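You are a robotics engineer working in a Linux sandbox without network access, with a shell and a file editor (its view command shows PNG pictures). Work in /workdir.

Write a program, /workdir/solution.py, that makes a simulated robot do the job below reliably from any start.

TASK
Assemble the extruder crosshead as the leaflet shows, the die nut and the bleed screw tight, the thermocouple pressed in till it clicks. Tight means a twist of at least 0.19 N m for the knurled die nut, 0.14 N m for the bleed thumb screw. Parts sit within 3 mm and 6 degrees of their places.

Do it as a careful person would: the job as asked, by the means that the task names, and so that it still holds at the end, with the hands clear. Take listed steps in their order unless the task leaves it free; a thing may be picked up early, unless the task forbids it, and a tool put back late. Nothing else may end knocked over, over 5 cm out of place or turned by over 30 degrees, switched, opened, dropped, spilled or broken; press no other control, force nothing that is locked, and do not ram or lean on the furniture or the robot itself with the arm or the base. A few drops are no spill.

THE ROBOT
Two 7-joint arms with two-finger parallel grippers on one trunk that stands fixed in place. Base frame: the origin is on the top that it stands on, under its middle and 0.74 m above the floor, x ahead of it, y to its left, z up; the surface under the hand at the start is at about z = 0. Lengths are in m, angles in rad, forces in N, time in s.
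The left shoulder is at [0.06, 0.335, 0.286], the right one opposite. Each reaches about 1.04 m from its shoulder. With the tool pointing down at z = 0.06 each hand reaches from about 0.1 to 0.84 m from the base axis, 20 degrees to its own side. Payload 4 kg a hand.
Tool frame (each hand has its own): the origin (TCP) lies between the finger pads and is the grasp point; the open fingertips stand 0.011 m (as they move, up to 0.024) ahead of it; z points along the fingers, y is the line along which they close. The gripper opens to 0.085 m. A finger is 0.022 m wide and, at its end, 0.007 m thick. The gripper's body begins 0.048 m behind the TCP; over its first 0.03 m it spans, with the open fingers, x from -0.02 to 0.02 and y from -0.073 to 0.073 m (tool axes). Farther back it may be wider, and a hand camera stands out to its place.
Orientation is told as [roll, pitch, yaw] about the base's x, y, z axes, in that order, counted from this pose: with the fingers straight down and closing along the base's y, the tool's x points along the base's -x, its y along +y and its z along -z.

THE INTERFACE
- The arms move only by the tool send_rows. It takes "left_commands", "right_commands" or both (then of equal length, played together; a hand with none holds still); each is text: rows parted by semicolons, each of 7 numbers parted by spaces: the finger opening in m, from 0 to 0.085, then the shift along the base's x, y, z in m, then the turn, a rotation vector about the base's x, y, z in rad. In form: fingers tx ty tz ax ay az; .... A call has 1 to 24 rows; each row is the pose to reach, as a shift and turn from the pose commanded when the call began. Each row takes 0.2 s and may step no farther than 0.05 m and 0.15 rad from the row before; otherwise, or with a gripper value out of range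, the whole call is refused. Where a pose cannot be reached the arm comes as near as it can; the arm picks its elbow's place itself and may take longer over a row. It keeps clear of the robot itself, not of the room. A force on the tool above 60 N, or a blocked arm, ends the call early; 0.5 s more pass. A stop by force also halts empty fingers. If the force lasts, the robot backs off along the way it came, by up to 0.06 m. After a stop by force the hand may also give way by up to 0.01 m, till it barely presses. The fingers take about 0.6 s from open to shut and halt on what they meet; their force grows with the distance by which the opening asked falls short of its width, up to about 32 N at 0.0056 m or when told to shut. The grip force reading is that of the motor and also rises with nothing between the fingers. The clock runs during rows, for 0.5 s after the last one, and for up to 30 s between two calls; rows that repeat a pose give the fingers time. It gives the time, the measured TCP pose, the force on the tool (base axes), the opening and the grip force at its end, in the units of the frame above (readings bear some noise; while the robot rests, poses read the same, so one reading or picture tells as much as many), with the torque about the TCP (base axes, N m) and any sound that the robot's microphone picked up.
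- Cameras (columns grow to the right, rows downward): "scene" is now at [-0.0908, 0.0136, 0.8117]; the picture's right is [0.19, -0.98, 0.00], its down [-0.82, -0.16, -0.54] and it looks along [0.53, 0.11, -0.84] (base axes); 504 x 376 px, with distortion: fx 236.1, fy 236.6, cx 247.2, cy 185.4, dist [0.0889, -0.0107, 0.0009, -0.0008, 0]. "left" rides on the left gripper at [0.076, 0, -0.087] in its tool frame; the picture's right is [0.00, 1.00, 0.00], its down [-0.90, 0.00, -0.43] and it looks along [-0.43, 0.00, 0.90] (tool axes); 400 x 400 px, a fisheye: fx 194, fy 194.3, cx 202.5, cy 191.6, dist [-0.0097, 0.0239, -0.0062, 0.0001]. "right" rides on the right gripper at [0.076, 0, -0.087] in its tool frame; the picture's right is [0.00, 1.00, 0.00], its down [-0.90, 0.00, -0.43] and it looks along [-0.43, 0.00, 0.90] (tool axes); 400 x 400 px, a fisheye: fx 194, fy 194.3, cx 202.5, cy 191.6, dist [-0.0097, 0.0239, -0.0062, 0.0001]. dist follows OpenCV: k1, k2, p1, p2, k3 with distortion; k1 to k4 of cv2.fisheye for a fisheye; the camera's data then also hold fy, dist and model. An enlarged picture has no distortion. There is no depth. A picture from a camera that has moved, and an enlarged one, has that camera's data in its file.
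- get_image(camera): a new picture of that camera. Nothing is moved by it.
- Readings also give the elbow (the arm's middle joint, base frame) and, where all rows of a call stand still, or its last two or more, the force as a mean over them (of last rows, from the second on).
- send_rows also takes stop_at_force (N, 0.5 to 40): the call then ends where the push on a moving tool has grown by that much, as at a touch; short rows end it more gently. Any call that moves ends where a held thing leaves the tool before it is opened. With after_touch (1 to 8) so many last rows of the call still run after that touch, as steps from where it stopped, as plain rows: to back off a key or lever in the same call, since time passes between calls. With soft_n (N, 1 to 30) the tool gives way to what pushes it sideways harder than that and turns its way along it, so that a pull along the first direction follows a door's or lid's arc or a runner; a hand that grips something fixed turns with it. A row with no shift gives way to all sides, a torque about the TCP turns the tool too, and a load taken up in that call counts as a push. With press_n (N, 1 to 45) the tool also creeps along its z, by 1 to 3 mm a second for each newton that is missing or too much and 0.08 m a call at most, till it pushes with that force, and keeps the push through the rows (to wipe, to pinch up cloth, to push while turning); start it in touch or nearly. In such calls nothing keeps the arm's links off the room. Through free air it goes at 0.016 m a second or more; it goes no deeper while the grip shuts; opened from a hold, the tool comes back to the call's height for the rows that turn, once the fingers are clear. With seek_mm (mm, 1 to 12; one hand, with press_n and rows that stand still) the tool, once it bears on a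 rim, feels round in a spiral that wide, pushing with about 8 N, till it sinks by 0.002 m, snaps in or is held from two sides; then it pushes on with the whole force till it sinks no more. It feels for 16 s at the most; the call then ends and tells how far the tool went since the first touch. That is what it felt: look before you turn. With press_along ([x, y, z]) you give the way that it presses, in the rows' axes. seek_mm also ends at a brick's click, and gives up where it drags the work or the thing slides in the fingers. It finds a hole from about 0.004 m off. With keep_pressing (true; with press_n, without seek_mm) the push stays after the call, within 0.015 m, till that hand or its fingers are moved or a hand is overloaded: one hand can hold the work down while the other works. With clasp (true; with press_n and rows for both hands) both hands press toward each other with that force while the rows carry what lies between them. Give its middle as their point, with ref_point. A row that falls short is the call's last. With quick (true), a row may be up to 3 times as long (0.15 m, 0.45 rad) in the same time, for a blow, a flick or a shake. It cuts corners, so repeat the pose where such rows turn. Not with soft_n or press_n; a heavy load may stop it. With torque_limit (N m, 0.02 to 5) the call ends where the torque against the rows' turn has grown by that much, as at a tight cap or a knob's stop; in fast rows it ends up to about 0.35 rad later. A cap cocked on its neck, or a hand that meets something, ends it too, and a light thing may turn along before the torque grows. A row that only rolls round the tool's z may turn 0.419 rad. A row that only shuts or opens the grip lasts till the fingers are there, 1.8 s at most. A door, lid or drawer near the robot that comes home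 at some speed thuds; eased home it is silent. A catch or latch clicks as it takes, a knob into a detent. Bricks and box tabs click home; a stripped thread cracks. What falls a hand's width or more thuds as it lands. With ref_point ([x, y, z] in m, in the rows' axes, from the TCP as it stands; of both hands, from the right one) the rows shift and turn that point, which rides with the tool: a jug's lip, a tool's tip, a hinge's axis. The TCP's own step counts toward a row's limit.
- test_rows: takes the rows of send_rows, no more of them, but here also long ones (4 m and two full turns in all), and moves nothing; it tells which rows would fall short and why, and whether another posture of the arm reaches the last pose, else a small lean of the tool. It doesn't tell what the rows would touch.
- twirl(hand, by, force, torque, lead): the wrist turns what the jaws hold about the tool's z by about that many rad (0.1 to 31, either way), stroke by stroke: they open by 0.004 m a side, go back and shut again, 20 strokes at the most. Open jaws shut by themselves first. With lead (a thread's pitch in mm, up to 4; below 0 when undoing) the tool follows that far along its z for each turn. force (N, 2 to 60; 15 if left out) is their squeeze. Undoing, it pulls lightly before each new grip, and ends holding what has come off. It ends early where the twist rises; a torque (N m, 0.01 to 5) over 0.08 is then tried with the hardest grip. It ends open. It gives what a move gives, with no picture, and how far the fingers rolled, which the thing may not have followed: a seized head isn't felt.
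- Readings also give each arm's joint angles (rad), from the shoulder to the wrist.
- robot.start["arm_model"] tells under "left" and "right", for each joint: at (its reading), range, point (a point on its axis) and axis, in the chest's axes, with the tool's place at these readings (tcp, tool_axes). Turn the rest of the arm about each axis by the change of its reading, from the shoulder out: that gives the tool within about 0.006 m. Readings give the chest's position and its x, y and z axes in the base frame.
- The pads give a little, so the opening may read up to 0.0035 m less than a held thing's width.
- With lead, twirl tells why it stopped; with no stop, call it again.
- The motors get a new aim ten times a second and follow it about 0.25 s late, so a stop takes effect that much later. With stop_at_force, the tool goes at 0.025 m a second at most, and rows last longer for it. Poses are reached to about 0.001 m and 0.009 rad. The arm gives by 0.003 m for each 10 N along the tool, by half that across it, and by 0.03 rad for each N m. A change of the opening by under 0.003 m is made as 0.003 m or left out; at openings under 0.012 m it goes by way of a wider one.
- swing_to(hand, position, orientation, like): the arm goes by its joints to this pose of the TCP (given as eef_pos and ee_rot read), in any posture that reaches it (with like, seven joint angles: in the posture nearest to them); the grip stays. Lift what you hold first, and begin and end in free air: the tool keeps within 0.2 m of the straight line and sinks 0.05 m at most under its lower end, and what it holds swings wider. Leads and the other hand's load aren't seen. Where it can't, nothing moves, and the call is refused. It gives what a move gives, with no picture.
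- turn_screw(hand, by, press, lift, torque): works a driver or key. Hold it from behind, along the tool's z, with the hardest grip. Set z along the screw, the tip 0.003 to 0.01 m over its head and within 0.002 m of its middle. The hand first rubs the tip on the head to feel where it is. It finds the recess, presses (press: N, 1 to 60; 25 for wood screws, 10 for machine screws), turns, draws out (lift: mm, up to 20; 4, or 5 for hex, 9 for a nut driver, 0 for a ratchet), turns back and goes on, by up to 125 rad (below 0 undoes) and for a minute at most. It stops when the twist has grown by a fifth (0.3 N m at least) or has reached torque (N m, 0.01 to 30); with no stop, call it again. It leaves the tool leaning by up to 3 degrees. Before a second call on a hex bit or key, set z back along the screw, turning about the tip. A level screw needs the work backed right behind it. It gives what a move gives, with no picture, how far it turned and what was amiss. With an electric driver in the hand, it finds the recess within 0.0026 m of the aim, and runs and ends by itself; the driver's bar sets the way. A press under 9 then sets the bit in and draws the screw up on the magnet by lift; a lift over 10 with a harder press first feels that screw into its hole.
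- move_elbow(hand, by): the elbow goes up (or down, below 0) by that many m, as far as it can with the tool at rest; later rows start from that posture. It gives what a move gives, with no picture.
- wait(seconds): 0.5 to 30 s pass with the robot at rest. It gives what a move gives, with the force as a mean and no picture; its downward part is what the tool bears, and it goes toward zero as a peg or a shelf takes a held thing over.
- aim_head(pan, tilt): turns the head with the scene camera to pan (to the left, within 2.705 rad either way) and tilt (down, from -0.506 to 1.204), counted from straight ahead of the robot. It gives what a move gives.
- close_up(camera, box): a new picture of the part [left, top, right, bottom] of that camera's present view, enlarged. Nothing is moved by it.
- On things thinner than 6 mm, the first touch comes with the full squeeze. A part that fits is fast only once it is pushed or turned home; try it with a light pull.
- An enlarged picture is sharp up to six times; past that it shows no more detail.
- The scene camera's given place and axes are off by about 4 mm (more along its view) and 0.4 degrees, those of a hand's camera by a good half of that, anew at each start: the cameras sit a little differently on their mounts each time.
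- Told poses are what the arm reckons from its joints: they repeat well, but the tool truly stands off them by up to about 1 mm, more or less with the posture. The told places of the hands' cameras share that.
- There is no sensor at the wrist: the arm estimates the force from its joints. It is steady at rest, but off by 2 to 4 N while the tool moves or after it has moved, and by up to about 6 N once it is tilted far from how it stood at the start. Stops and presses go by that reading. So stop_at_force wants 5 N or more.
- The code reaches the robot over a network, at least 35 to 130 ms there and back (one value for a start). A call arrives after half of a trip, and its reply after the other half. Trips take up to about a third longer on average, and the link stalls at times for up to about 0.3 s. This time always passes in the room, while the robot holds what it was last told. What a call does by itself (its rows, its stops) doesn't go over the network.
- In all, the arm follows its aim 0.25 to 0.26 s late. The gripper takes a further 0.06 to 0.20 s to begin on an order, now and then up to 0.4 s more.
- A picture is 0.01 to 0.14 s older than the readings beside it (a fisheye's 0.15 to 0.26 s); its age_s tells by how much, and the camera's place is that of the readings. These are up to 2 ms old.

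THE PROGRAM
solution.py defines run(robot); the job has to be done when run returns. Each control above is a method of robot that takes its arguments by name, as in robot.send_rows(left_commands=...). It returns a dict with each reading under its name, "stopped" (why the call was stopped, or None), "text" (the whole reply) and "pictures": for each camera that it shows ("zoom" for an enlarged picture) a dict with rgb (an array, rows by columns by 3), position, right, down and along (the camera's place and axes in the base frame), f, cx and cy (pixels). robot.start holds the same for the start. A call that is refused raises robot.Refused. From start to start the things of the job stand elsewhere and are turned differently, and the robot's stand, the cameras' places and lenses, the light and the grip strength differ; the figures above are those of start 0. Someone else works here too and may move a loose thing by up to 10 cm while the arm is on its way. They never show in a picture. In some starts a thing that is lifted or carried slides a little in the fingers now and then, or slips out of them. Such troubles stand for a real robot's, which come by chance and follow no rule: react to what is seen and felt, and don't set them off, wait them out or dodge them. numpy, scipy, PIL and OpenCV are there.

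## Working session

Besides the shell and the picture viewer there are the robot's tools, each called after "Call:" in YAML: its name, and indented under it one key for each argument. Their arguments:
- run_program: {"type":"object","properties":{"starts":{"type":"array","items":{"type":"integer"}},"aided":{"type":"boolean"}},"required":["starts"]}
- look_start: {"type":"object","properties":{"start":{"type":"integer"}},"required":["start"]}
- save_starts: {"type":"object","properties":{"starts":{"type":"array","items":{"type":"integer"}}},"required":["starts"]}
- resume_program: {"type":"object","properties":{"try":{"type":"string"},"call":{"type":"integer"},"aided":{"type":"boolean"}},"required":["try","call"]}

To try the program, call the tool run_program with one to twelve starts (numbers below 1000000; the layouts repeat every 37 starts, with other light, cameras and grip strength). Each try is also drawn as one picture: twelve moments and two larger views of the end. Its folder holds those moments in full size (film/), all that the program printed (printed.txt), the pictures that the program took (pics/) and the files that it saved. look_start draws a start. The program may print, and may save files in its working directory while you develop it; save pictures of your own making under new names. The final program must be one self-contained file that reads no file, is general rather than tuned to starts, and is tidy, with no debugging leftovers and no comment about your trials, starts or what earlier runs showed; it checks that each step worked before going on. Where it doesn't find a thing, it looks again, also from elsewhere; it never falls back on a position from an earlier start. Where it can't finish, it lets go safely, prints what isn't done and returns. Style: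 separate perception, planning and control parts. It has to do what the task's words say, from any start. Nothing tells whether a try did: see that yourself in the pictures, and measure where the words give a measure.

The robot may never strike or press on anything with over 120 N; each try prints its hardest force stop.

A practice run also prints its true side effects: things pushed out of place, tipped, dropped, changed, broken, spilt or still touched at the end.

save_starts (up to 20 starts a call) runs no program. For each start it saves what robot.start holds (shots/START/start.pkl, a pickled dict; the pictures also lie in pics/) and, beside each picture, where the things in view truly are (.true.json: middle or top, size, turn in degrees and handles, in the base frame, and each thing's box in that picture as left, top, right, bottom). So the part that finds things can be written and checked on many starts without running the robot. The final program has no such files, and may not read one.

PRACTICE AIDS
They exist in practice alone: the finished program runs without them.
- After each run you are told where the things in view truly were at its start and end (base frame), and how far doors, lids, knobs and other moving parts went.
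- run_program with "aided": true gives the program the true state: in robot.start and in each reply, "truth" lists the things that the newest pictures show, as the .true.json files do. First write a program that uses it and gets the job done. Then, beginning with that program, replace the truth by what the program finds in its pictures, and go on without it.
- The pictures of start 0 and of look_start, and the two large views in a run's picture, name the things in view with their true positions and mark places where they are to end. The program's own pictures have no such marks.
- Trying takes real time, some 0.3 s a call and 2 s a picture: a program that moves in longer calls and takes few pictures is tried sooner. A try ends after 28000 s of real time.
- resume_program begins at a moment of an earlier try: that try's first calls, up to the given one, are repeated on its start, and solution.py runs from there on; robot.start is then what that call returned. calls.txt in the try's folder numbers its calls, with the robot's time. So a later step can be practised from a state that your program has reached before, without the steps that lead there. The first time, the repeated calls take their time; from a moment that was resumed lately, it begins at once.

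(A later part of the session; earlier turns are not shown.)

```bash
cd /workdir; ls; wc src/*.py; cat dev/build.sh; cat dev/ed.py
```

```text
__pycache__
dev
pics
runs
shots
solution.py
src
src_v1
src_v2
src_v3
src_v4
src_v5
start0
   117    470   3564 src/p0_base.py
   219   1426  11506 src/p1_shapes.py
   171   1222   8167 src/p1b_models.py
   154   1153   9000 src/p1c_robot.py
   162   1048   8589 src/p2_view.py
   187   1369  10624 src/p3_match.py
   230   1529  12551 src/p4_scene.py
   369   2618  20401 src/p5_plan.py
   125    844   7432 src/p6_planner.py
   420   2205  21046 src/p7_control.py
   121    575   5818 src/p8_lookout.py
   128    486   5182 src/p9_job.py
  2403  14945 123880 total
#!/bin/bash
# build.sh [dev files...] : solution.py = src + dev files
cd /workdir; cat src/p*.py > solution.py; for f in "$@"; do cat dev/$f >> solution.py; done; python3 -m py_compile solution.py && wc -l solution.py
def sub(p,a,b,n=1):
    s=open(p).read(); assert s.count(a)>=1,(p,a); open(p,'w').write(s.replace(a,b,n))
def between(p,a,b,new):
    s=open(p).read(); i=s.index(a); j=s.index(b,i) if b else len(s); open(p,'w').write(s[:i]+new+s[j:])
P0,P1,M,R,P2,P3,P4,P5,P6,P7,P8,P9=['/workdir/src/'+f+'.py' for f in 'p0_base p1_shapes p1b_models p1c_robot p2_view p3_match p4_scene p5_plan p6_planner p7_control p8_lookout p9_job'.split()]
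```

```bash
cd /workdir; cat src/p7_control.py
```

```text
# ======================================================================================
# Control: the robot's moves and readings
# ======================================================================================

class Rig:
    """The robot's controls, with its latest readings."""

    def __init__(self, robot):
        self.robot, self.readings = robot, dict(robot.start)
        self.lenses = dict(robot.start["pictures"])
        self.arms = {hand: Arm(robot.start["arm_model"][hand], np.array(robot.start["chest position"]))
                     for hand in HANDS}
        self.asked = {hand: WIDEST for hand in HANDS}
        self.mounts = {camera: np.eye(4) for camera in self.lenses}
        self.clicks = 0     # how many have been heard

    def call(self, name, **arguments):
        try:
            reply = getattr(self.robot, name)(**arguments)
        except self.robot.Refused as refusal:
            raise Refusal(f"{name} was refused: {refusal}") from refusal
        self.readings.update(reply)
        self.clicks += any(line.startswith("heard") and ("snap" in line or "click" in line)
                           for line in reply["text"].splitlines())
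        return reply

    @property
    def joints(self):
        return {hand: np.array(self.readings[f"{hand}_joint angles"]) for hand in HANDS}

    def tool(self, hand):
        axes = Rotation.from_euler("xyz", self.readings[f"{hand}_ee_rot"]).as_matrix() @ FINGERS_DOWN
        return frame(self.readings[f"{hand}_eef_pos"], axes)

    def width(self, hand):
        return self.readings[f"{hand}_width"]

    def bodies(self):
        """The robot as it stands."""
        return [TRUNK, *(body for hand in HANDS for body in self.arms[hand].bodies(self.joints[hand], self.width(hand)))]

    def send(self, hand, steps, **options):
        """Sends rows, given as shifts and turns, with the opening last asked."""
        rows = "; ".join(" ".join(f"{value:.5f}" for value in (self.asked[hand], *step)) for step in steps)
        return self.call("send_rows", **{f"{hand}_commands": rows}, **options)

    def move(self, hand, *poses, stride=0.025, rest=0, **options):
        """Takes the tool straight through the poses, then rests for so many rows."""
        start, steps = self.tool(hand), [np.zeros(6)]
        for pose in poses:
            change = np.r_[pose[:3, 3] - start[:3, 3], rotation_between(start, pose)] - steps[-1]
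            count = int(max(np.linalg.norm(change[:3]) / stride, np.linalg.norm(change[3:]) / 0.13)) + 1
            steps += [steps[-1] + change * (k + 1) / count for k in range(count)]
        steps = steps[1:] + steps[-1:] * rest
        for first in range(0, len(steps), 24):
            reply = self.send(hand, np.array(steps[first:first + 24]) - (steps[first - 1] if first else 0), **options)
            if reply["stopped"]:
                break
        return reply

    def glide(self, hand, *poses, **options):
        """A move through free air."""
        stopped = self.move(hand, *poses, **options)["stopped"]
        if stopped:
            raise Trouble(f"the {hand} hand was stopped: {stopped}")
        if not alike(self.tool(hand), poses[-1], 8 * MM, 0.08):
            raise Trouble(f"the {hand} hand fell short of its aim")

    def stay(self, hand, rows, **options):
        return self.send(hand, np.zeros((rows, 6)), **options)

    def fingers(self, hand, opening):
        self.asked[hand] = opening
        self.stay(hand, 2)

    def twirl(self, hand, **arguments):
        reply = self.call("twirl", hand=hand, **arguments)
        self.asked[hand] = min(self.width(hand), WIDEST)
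        return reply

    def swing(self, hand, joints):
        """Takes the arm straight through its joints to a posture; whether the robot agreed to."""
        pose = self.arms[hand].tool_pose(joints)
        angles = Rotation.from_matrix(pose[:3, :3] @ FINGERS_DOWN).as_euler("xyz")
        try:
            reply = self.call("swing_to", hand=hand, position=pose[:3, 3].tolist(), orientation=angles.tolist(),
                              like=joints.tolist())
        except Refusal:
            return False
        if reply["stopped"]:
            raise Trouble(f"the {hand} arm was stopped on its way: {reply['stopped']}")
        return True

    def camera(self, name):
        """A view with that camera's lens and its present place, but no fresh picture."""
        view = View(self.lenses[name], self.mounts[name], self.bodies())
        if name in HANDS:
            view.pose = self.tool(name) @ HAND_CAMERA @ self.mounts[name]
        return view

    def aim_head(self, target):
        """Turns the head toward a point, and gives its whole view."""
        x, y, z = target - self.camera("scene").eye
        self.call("aim_head", pan=float(np.arctan2(y, x)), tilt=float(min(np.arctan2(-z, np.hypot(x, y)), 1.2)))
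        self.call("wait", seconds=0.5)
        self.lenses["scene"] = self.call("get_image", camera="scene")["pictures"]["scene"]
        return self.camera("scene")

    def close_up(self, name, target, span):
        """An enlarged picture that is about `span` wide at the target."""
        camera = self.camera(name)
        half = np.clip(span / camera.pixel_size(target) / 2, camera.size[0] / 12, camera.size[0] / 3)
        half = half * camera.size / camera.size[0]
        middle = np.clip(camera.project(target), half, camera.size - half)
        box = np.r_[middle - half, middle + half].round().astype(int).tolist()
        return View(self.call("close_up", camera=name, box=box)["pictures"]["zoom"], self.mounts[name], camera.robot)


class Pilot:
    """Takes the arms from place to place along planned routes."""

    def __init__(self, rig, planner):
        self.rig, self.planner = rig, planner
        self.at_work = HANDS[0]     # the hand that was last sent somewhere

    def travel(self, hand, goal, load=()):
        """Brings an arm into a posture; `load` are points of what it holds, in the tool frame."""
        rig, arm = self.rig, self.rig.arms[hand]
        points = np.vstack([hand_points(round(rig.width(hand) / MM)), *load])
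        lowest = placed(rig.tool(hand), points)[:, 2].min()
        if lowest < TALLEST:
            rig.glide(hand, shifted(rig.tool(hand), (TALLEST + 0.03 - lowest) * EZ))
        for _ in range(4):
            start = rig.joints[hand]
            if np.abs(goal - start).max() < 0.3 and alike(arm.tool_pose(goal), arm.tool_pose(start), 0.025, 0.05):
                return
            route = self.planner.space(hand, rig.joints[other(hand)]).route(start, goal, points)
            if not route:
                self.planner.dead_ends[hand] += [start, goal]
                raise Trouble(f"the {hand} arm has no clear way")
            for posture in (piece for a, b in zip([start, *route], route) for piece in arm.strides(a, b)):
                if not rig.swing(hand, posture):
                    rig.glide(hand, *map(arm.tool_pose, np.linspace(rig.joints[hand], posture, 9)[1:]))
                if np.abs(posture - rig.joints[hand]).max() > 0.3:
                    break
        raise Trouble(f"the {hand} arm does not take the posture planned for it")

    def park(self, *hands):
        for hand in hands:
            self.travel(hand, self.planner.parked(hand, self.rig.joints))

    def go_to(self, hand, posture, tool, opening, load=()):
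        """Brings a hand to rest at a tool pose and opening, with the other arm out of the way."""
        self.park(other(hand))
        self.at_work = hand
        self.travel(hand, posture, load)
        self.rig.asked[hand] = opening
        self.rig.glide(hand, tool, rest=3)

    @contextmanager
    def down_at(self, hand, stop):
        """However the work at a stop ends, the hand goes back up as high as its hover."""
        try:
            yield
        except Trouble:
            self.planner.shunned.append(stop.tool)
            raise
        finally:
            self.rise(hand, stop)

    def rise(self, hand, stop):
        for _ in range(3):
            tool = self.rig.tool(hand)
            height = (stop.hover - tool)[:3, 3] @ stop.way
            steps = (shifted(tool, share * height * stop.way) for share in (0.05, 0.15, 1))
            if not self.rig.move(hand, *steps, rest=2)["stopped"]:
                return
        raise Trouble(f"the {hand} hand does not come up freely")


# ======================================================================================
# Control: handling the parts
# ======================================================================================

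OVER_HEAD = 22 * MM * EZ    # from the grip on a screw or nut to where the pads are clear of it


@dataclass(eq=False)
class Hold:
    """A part in a hand."""
    hand: str
    kind: Kind
    grip: Grip

    def part(self, tool):
        return Part(self.kind.shape, tool @ inverse(self.grip.pose), self.kind, quality=1.0)


class Handler:
    """Takes parts up, sets them down, and fits and fastens them, by sight and by touch."""

    def __init__(self, rig, pilot, planner, scene):
        self.rig, self.pilot, self.planner, self.scene, self.hold = rig, pilot, planner, scene, None

    def take(self, part, leg):
        """Grips a loose part and lifts it to the hover."""
        rig, hand, grip = self.rig, leg.hand, leg.grip
        part, pick = self.approach(part, leg)
        with self.pilot.down_at(hand, pick):
            rig.glide(hand, shifted(pick.tool, 0.045 * pick.way), rest=2)
            tool = grip.tool_at(self.pinpoint(hand, part), pick.tool)
            rig.move(hand, shifted(tool, 0.035 * pick.way), tool, stop_at_force=10)
            if not alike(tool, rig.tool(hand), 2.5 * MM, 0.1):
                raise Trouble(f"the fingers met something on their way to the {part.kind.name}")
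            rig.fingers(hand, 0)
            width = rig.width(hand)
            self.scene.loose.remove(part)
            if not (3 * MM if grip.rough else grip.width - 2.5 * MM) < width < grip.width + 2.5 * MM:
                rig.fingers(hand, grip.opening(TAKING_GAP) * MM)
                raise Trouble(f"the fingers shut to {width / MM:.1f} mm on the {part.kind.name}")
            self.hold = Hold(hand, part.kind, grip)

    def approach(self, part, leg):
        """Brings the open hand over a part; gives the part as it is seen from there, and the stop for it."""
        rig, hand, opening = self.rig, leg.hand, leg.grip.opening(TAKING_GAP) * MM
        self.pilot.go_to(hand, leg.pick.joints, leg.pick.hover, opening)
        part = self.scene.sighted(rig.close_up(hand, part.middle, 0.3), part)
        station = replace(self.planner.at_part(part, rig.joints), leeway=MM)
        picks = station.handiest(hand, leg.grip, rig.joints[hand], 4)
        if not picks:
            raise Trouble(f"the {part.kind.name} lies otherwise than it seemed from afar")
        self.pilot.go_to(hand, picks[0].joints, picks[0].hover, opening)
        return part, picks[0]

    def pinpoint(self, hand, part):
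        """A part as it is measured from just over it; it has to be where it was thought to be."""
        found, support = self.scene.measure(self.rig.close_up(hand, part.middle, 0.04 + 2 * part.shape.radius), part)
        if support < 0.3 or np.linalg.norm(found.middle - part.middle) > 5 * MM:
            self.scene.exchange(part, replace(part if support < 0.3 else found, grain=np.inf))
            raise Trouble(f"the {part.kind.name} is not where it was a moment ago")
        return found

    def holding(self):
        """Whether the part that was taken is still between the fingers."""
        if self.hold and self.rig.width(self.hold.hand) < 2 * MM:
            self.hold = None
        return bool(self.hold)

    def regard(self):
        """Measures how the held part sits in the fingers; gives the view and the part."""
        rig, hold = self.rig, self.hold
        if not self.holding():
            raise Trouble("the part has slipped out of the fingers")
        tool = rig.tool(hold.hand)
        part = hold.part(tool)
        view = rig.close_up(hold.hand, (part.middle + part.pose[:3, 3]) / 2, 0.1 + 1.5 * part.shape.radius)
        part, support = measure_held(view, part, tool, hold.grip.width, self.scene.fixed())
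        if support < 0.25:
            raise Trouble(f"the {hold.kind.name} does not sit in the fingers as it was taken")
        hold.grip = Grip(inverse(part.pose) @ tool, hold.grip.width)
        return view, part

    def carry_to(self, station):
        """Brings the held part to the hover of a station, and gives the stop there."""
        hand, kind, grip = self.hold.hand, self.hold.kind, self.hold.grip
        stops = replace(station, leeway=3 * MM).handiest(hand, grip, self.rig.joints[hand])
        if not stops:
            raise Trouble(f"the {kind.name} cannot be put down as it sits in the fingers")
        self.pilot.go_to(hand, stops[0].joints, stops[0].hover, 0, local(grip.pose, kind.shape.skin(6 * MM)))
        return stops[0]

    def release(self):
        self.rig.fingers(self.hold.hand, self.hold.grip.opening(LEAVING_GAP) * MM)
        self.hold = None

    def set_down(self, station):
        """Leaves the held part at a rest on the bench."""
        rig, hold = self.rig, self.hold
        stop = self.carry_to(station)
        if not hold.grip.rough:
            with suppress(Trouble):
                self.regard()
        if not self.holding():
            raise Trouble(f"the {hold.kind.name} has slipped out of the fingers")
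        with self.pilot.down_at(hold.hand, stop):
            tool = hold.grip.tool_at(station.part, stop.tool)
            if not alike(tool, stop.tool, 0.02, 0.1):
                tool = stop.tool
            rig.glide(hold.hand, shifted(tool, 0.04 * stop.way))
            rig.move(hold.hand, shifted(tool, 5 * MM * stop.way), shifted(tool, -8 * MM * EZ), stop_at_force=6)
            part = hold.part(rig.tool(hold.hand))
            self.scene.loose.append(part.moved(shifted(station.part.pose, (part.middle - station.part.middle) * (1, 1, 0))))
            self.release()

    def put_aside(self):
        """Sets down whatever is still held, on any free place."""
        if self.holding():
            rests = self.planner.at_rests(self.hold.kind, self.planner.spaces(self.rig.joints))
            for rest in sorted(rests, key=lambda rest: rest.leaning(self.hold.grip).min()):
                with suppress(Trouble):
                    self.set_down(rest)
                if not self.holding():
                    return
            self.let_go()

    def let_go(self):
        """Lowers the held part onto whatever is under it."""
        hand, tool = self.hold.hand, self.rig.tool(self.hold.hand)
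        self.rig.move(hand, shifted(tool, -tool[2, 3] * EZ), stop_at_force=6)
        self.release()
        self.rig.glide(hand, tool)

    def insert(self, seat, station):
        """Leaves the held part in its seat."""
        for _ in range(3):
            stop = self.carry_to(station)
            with self.pilot.down_at(self.hold.hand, stop):
                home = self.lower(seat, stop)
                if home is not None:
                    self.feel_home(seat, home)
                    return self.release()
        raise Trouble(f"the {seat.kind.name} keeps shifting in the fingers")

    def aim(self, seat):
        """The tool's pose that has the held part at home, as both look from here."""
        view, part = self.regard()
        crosshead = measure_crosshead(view, self.scene.crosshead, [part, *self.scene.fitted.values()])
        return self.hold.grip.tool_at(seat.part(crosshead), self.rig.tool(self.hold.hand))

    def lower(self, seat, stop):
        """Lowers the held part till it bears. Gives the tool's pose that has it at home, or None
        if it has shifted too far in the fingers for this stop."""
        for ups, rest in (((seat.clear + 7,), 2), ((seat.clear + 5, -6), 0)):
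            home = self.aim(seat)
            if not alike(home, stop.tool, 8 * MM, 0.07):
                return None
            self.rig.move(self.hold.hand, *(shifted(home, up * MM * EZ) for up in ups), rest=rest, stop_at_force=8)
        return home

    def feel_home(self, seat, home):
        """Checks that the lowered part has gone in; one that bears on a rim feels round for its hole."""
        rig, hand, clicks = self.rig, self.hold.hand, self.rig.clicks
        if self.holding() and (rig.tool(hand) - home)[2, 3] > (seat.thread + 2.5) * MM:
            rig.stay(hand, 3, press_n=10, seek_mm=4, press_along=[0, 0, -1])
            home = self.aim(seat)
        if not self.holding():
            raise Trouble("the part has slipped out of the fingers")
        x, y, height = (rig.tool(hand) - home)[:3, 3] / MM
        if rig.clicks == clicks and (height > (seat.thread + seat.mouth) / 2 + 1 or np.hypot(x, y) > 3):
            raise Trouble(f"the {seat.kind.name} does not go in")

    def seated(self, hand, seat):
        """The part at a seat, and its height over home, as a hand's camera shows them."""
        view = self.rig.close_up(hand, seat.part(self.scene.crosshead).middle + 0.01 * EZ, 0.15)
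        part, height = self.scene.seated(view, seat)
        if not part:
            raise Trouble(f"the {seat.kind.name} is not to be seen at its seat")
        return part, height

    def click_in(self, seat):
        """Pushes on a part with shut fingers; whether it clicked."""
        rig, grip, before = self.rig, pushing_grip(seat.kind), self.rig.clicks
        hand, stop, _ = self.planner.from_above(self.scene.fitted[seat], grip, rig.joints)
        self.pilot.go_to(hand, stop.joints, stop.hover, 0)
        tool = grip.tool_at(upright(self.seated(hand, seat)[0]), stop.tool)
        with self.pilot.down_at(hand, stop):
            rig.glide(hand, shifted(tool, 8 * MM * EZ))
            rig.move(hand, shifted(tool, -10 * MM * EZ), stop_at_force=8)
            for force in (seat.push, 1.4 * seat.push, 1.8 * seat.push):
                if rig.clicks == before:
                    rig.stay(hand, 8, press_n=force)
        return rig.clicks > before

    def screw_in(self, seat):
        """Turns a part down its thread for as long as the arm's posture allows; whether it is tight."""
        rig, grip, heights, stalls = self.rig, turning_grip(seat.kind), [], 0
        hand, stop, stroke = self.planner.from_above(self.scene.fitted[seat], grip, rig.joints, STROKES)
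        self.pilot.go_to(hand, stop.joints, stop.hover, grip.opening(TAKING_GAP) * MM)
        space = self.planner.space(hand, rig.joints[other(hand)], self.scene.fitted[seat])
        four_turns = round(4 * np.pi / stroke)
        with self.pilot.down_at(hand, stop):
            rig.glide(hand, shifted(stop.tool, OVER_HEAD), rest=2)
            while True:
                part, height = self.seated(hand, seat)
                heights.append(height)
                tool = grip.tool_at(upright(part), stop.tool)
                if stalls > 1 and height < 2.5 * MM:
                    return True
                if stalls > 1 or (len(heights) > four_turns and heights[-1 - four_turns] - height < MM):
                    self.unscrew(hand, seat, tool, height, stroke)
                    raise Trouble(f"the {seat.kind.name} stays {height / MM:.1f} mm above its seat")
                if not space.rolls(rig.joints[hand], shifted(tool, OVER_HEAD), stroke, 8 * MM)[0]:
                    return False
                rolled, stalled = self.turn_once(hand, seat, tool, stroke)
                stalls = stalled * (1 + stalls * (rolled < 0.3))

    def turn_once(self, hand, seat, tool, stroke):
        """One stroke of the wrist, from over a part and back there; how far it rolled, and whether it
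        stalled. A stroke below zero undoes the part."""
        rig, wound = self.rig, tool @ frame(axes=turn(EZ, -stroke))
        rig.glide(hand, shifted(wound, OVER_HEAD))
        rig.move(hand, wound, stop_at_force=10)
        if not alike(wound, rig.tool(hand), 4 * MM, 0.1):
            raise Trouble(f"the fingers met something on their way to the {seat.kind.name}")
        twist, lead = (seat.twist, seat.lead) if stroke > 0 else (1.5 * seat.twist, -seat.lead)
        reply = rig.twirl(hand, by=float(2 * stroke), force=15, torque=twist, lead=lead)
        if stroke < 0:
            rig.fingers(hand, turning_grip(seat.kind).opening(TAKING_GAP) * MM)
        rig.glide(hand, shifted(rig.tool(hand), OVER_HEAD), shifted(tool, OVER_HEAD), rest=1)
        return reply["fingers rolled"], "twist" in (reply["stopped"] or "")

    def unscrew(self, hand, seat, tool, height, stroke):
        """Backs a part off its thread, and counts it as loose again."""
        left = max(seat.thread - height / MM, 0)
        for risen in np.arange(0, left + seat.lead, seat.lead * stroke / np.pi):
            self.turn_once(hand, seat, shifted(tool, min(risen, left) * MM * EZ), -stroke)
        self.scene.loose.append(self.seated(hand, seat)[0])
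        del self.scene.fitted[seat]
```

```bash
cd /workdir; cat src/p9_job.py src/p8_lookout.py
```

```text
# ======================================================================================
# The job: the leaflet's steps
# ======================================================================================

ATTEMPTS = 16


class Job:
    """Does the steps in their order, each until it is seen, heard or felt to be done."""

    def __init__(self, rig, scene):
        self.rig, self.scene = rig, scene
        self.planner = Planner(rig.arms, scene)
        self.pilot = Pilot(rig, self.planner)
        self.lookout = Lookout(rig, self.pilot, self.planner, scene)
        self.handler = Handler(rig, self.pilot, self.planner, scene)

    def prepare(self):
        for _ in range(3):
            try:
                self.lookout.begin()
                return self.lookout.survey()
            except Trouble as trouble:
                print(f"Looking over the bench: {trouble}.")
        raise Trouble("the bench could not be measured")

    def complete(self, seat):
        self.planner.shunned.clear()
        self.planner.dead_ends.clear()
        patience = ATTEMPTS
        while patience > 0:
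            patience -= 1
            try:
                if seat not in self.scene.fitted:
                    self.advance(seat)
                if seat in self.scene.fitted and self.fasten(seat):
                    return
            except Trouble as trouble:
                print(f"Fitting the {seat.kind.name}: {trouble}.")
                patience -= 4 * isinstance(trouble, Lost)
                with suppress(Trouble):
                    self.recover(seat)
        raise Trouble(f"the {seat.kind.name} could not be fitted")

    def advance(self, seat):
        """Takes a part one leg of the way to its seat."""
        self.handler.put_aside()
        part, leg = self.next_leg(seat)
        self.handler.take(part, leg)
        if not leg.grip.rough:
            self.handler.regard()
        if leg.target.enclosed:
            self.handler.insert(seat, leg.target)
            self.confirm(seat)
        else:
            self.handler.set_down(leg.target)

    def next_leg(self, seat):
        """A part to take next and its leg: toward the seat, or else to where there is more room."""
        parts = self.lookout.find(seat.kind)
        if not parts:
            raise Lost("it is nowhere to be seen")
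        parts.sort(key=lambda part: level_distance(part.middle, self.scene.crosshead.middle))
        for part in parts:
            if leg := self.planner.leg(part, seat, self.rig.joints):
                return part, leg
        for part in parts:
            if clearing := self.planner.clearing(part, seat, self.rig.joints):
                return clearing
        for part in parts:
            self.scene.loose.remove(part)
        self.lookout.look_at(parts[0].middle)
        raise Trouble("no way was found to grip it where it seems to lie")

    def confirm(self, seat, least=0.4):
        """Counts a part as fitted if it is seen at its seat; else it is loose again, or lost."""
        hand, target, astray = self.pilot.at_work, seat.part(self.scene.crosshead).middle + 0.01 * EZ, []
        self.scene.fitted.pop(seat, None)
        for view in chain([self.rig.close_up(hand, target, 0.15)], self.lookout.views_round(hand, target, 0.2, 0.15)):
            part, height = self.scene.seated(view, seat, least)
            if height < (seat.thread + 2) * MM:
                self.scene.fitted[seat] = part
                return
            astray += [part] * bool(part)
        self.scene.loose += astray[1:2]
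        raise Trouble("it does not sit in its place")

    def fasten(self, seat):
        """Does what a fitted part still needs; whether it is fast."""
        if seat.twist:
            return self.handler.screw_in(seat)
        return not seat.push or self.rig.clicks or self.handler.click_in(seat)

    def recover(self, seat):
        """Empties the hand, and looks for a part that went astray: at its seat and under the hand."""
        under = self.rig.tool(self.pilot.at_work)[:3, 3] * (1, 1, 0) + 0.02 * EZ
        self.handler.put_aside()
        at_seat = level_distance(under, seat.part(self.scene.crosshead).middle) < 0.04
        if seat in self.scene.fitted or (at_seat and seat.kind in self.scene.missing()):
            with suppress(Trouble):
                self.confirm(seat, 0.4 if seat in self.scene.fitted else 0.62)
        if seat.kind in self.scene.missing():
            self.lookout.look_at(under)

    def leave(self):
        """Lets go of what is held and takes the hands clear."""
        with suppress(Trouble):
            self.handler.put_aside()
        for hand in (self.pilot.at_work, other(self.pilot.at_work)):
            with suppress(Trouble):
                self.pilot.park(hand)


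def run(robot):
    rig, job, steps = Rig(robot), None, list(SEATS)
    try:
        job = Job(rig, find_bench(rig))
        job.prepare()
        while steps:
            job.complete(steps[0])
            steps.pop(0)
    except Trouble as trouble:
        print(f"Stopped: {trouble}. Not done: {', '.join(seat.kind.name for seat in steps)}.")
    finally:
        if job:
            job.leave()


# ======================================================================================
# The job: looking over the bench
# ======================================================================================

def find_bench(rig):
    """The scene with the crosshead roughly placed; the head looks round if it is not in view."""
    view = rig.camera("scene")
    for target in ((0.3, 0, 0), (0.3, 0.3, 0), (0.3, -0.3, 0), (0.7, 0, 0), None):
        crosshead = find_crosshead(view)
        if crosshead:
            return Scene(crosshead)
        if target:
            view = rig.aim_head(np.array(target))
    raise Trouble("the crosshead is not to be seen")


class Lookout:
    """Takes the pictures that keep the scene up to date."""

    def __init__(self, rig, pilot, planner, scene):
        self.rig, self.pilot, self.planner, self.scene = rig, pilot, planner, scene

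    def begin(self):
        """Places the leaflet and the crosshead, and with the crosshead finds how the cameras sit."""
        rig, scene = self.rig, self.scene
        self.pilot.park(*HANDS)
        self.place_leaflet(rig.aim_head(scene.crosshead.middle))
        views = {hand: taken for hand in HANDS
                 if (taken := list(self.views_round(hand, scene.crosshead.middle, 0.26, 0.28)))}
        if not views:
            raise Trouble("neither hand can get a view of the crosshead")
        scene.crosshead, mounts, support = calibrate(scene.crosshead, views)
        if support < 0.5:
            raise Trouble("the crosshead does not look as expected")
        self.pilot.park(*HANDS)
        view = rig.close_up("scene", (scene.crosshead.middle + scene.rack.middle) / 2, 0.7)
        rig.mounts.update(mounts, scene=head_mount(view, [scene.crosshead, scene.rack]))

    def place_leaflet(self, view):
        scene = self.scene
        near = scene.leaflet.pose if scene.leaflet else scene.crosshead.pose @ frame((0, 0.29, 0))
        match = find_leaflet(view, near, [scene.crosshead, scene.rack, scene.wall])
        if match.quality > 0.5:
            scene.leaflet = match.body

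    def views_round(self, hand, target, distance, span):
        """Close-ups of a place from up to three sides."""
        views = []
        for _ in range(3):
            outlooks = (outlook for outlook in self.planner.outlooks(hand, target, distance, self.rig.joints)
                        if all(angle_between(outlook.camera[:3, 0], view.pose[:3, 0]) > 1.5 for view in views))
            if not self.stand_at(hand, outlooks):
                return
            views.append(self.rig.close_up(hand, target, span))
            yield views[-1]

    def stand_at(self, hand, outlooks):
        """Takes a hand to the first of some outlooks that it can get to."""
        for outlook in islice(outlooks, 4):
            with suppress(Trouble):
                self.pilot.go_to(hand, outlook.joints, outlook.camera @ inverse(HAND_CAMERA), WIDEST)
                return True
        return False

    def survey(self):
        """Looks over the bench with the head, until nothing is missing."""
        rig, scene = self.rig, self.scene
        self.pilot.park(*HANDS)
        self.place_leaflet(rig.aim_head(scene.crosshead.middle))
        todo, scene.seen[:] = scene.clear_in(rig.camera("scene")), False
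        places = scene.places()
        while todo.any() and (scene.missing() or scene.remoteness()[todo].min() < 1):
            first = places[todo][scene.remoteness()[todo].argmin()]
            target = places[todo & (np.linalg.norm(places - first, axis=1) < 0.2)].mean(0) + 0.03 * EZ
            scene.update(rig.close_up("scene", target, 0.48))
            todo &= ~scene.seen & (np.linalg.norm(places - first, axis=1) > 0.05)

    def search(self, kinds, looks):
        """Looks with the hands where nothing has looked yet, while one of some kinds is missing."""
        scene, places = self.scene, self.scene.places()
        taken = Obstacles([scene.crosshead, *scene.barred(), *self.planner.stands])
        todo = taken.distance(places + 5 * MM * EZ, 0.01) > 0
        for _ in range(looks):
            todo &= ~scene.seen
            if not todo.any() or not set(kinds) & set(scene.missing()):
                return
            around = np.linalg.norm(places[todo, None] - places[todo], axis=2) < 0.1
            target = places[todo][(around @ np.exp(-scene.remoteness()[todo] ** 4 / 2)).argmax()]
            self.look_at(target + 0.03 * EZ)
            todo &= np.linalg.norm(places - target, axis=1) > 0.05

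    def look_at(self, target):
        """Looks at a place from above with whichever hand is handier."""
        joints = self.rig.joints
        choices = [(hand, list(islice(self.planner.outlooks(hand, target, 0.3, joints), 4))) for hand in HANDS]
        for hand, outlooks in sorted(choices, key=lambda choice: choice[1][0].cost if choice[1] else np.inf):
            if self.stand_at(hand, outlooks):
                return self.scene.update(self.rig.close_up(hand, target, 0.36))

    def look_on_crosshead(self):
        """Looks for loose parts on top of the crosshead, where they are not sought otherwise."""
        self.scene.levels = LOW_LEVELS + HIGH_LEVELS
        self.look_at(self.scene.crosshead.middle + 0.03 * EZ)
        self.scene.levels = LOW_LEVELS

    def find(self, kind):
        """The loose parts of a kind; if none is known, it looks ever more thoroughly."""
        scene = self.scene
        if not scene.found(kind):
            scene.forget_doubtful()
            self.survey()
            self.search([kind], 10)
        if not scene.found(kind):
            self.look_on_crosshead()
        if not scene.found(kind):
            scene.forget_doubtful()
            scene.seen[:] = False
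            self.search([kind], 25)
        return scene.found(kind)
```

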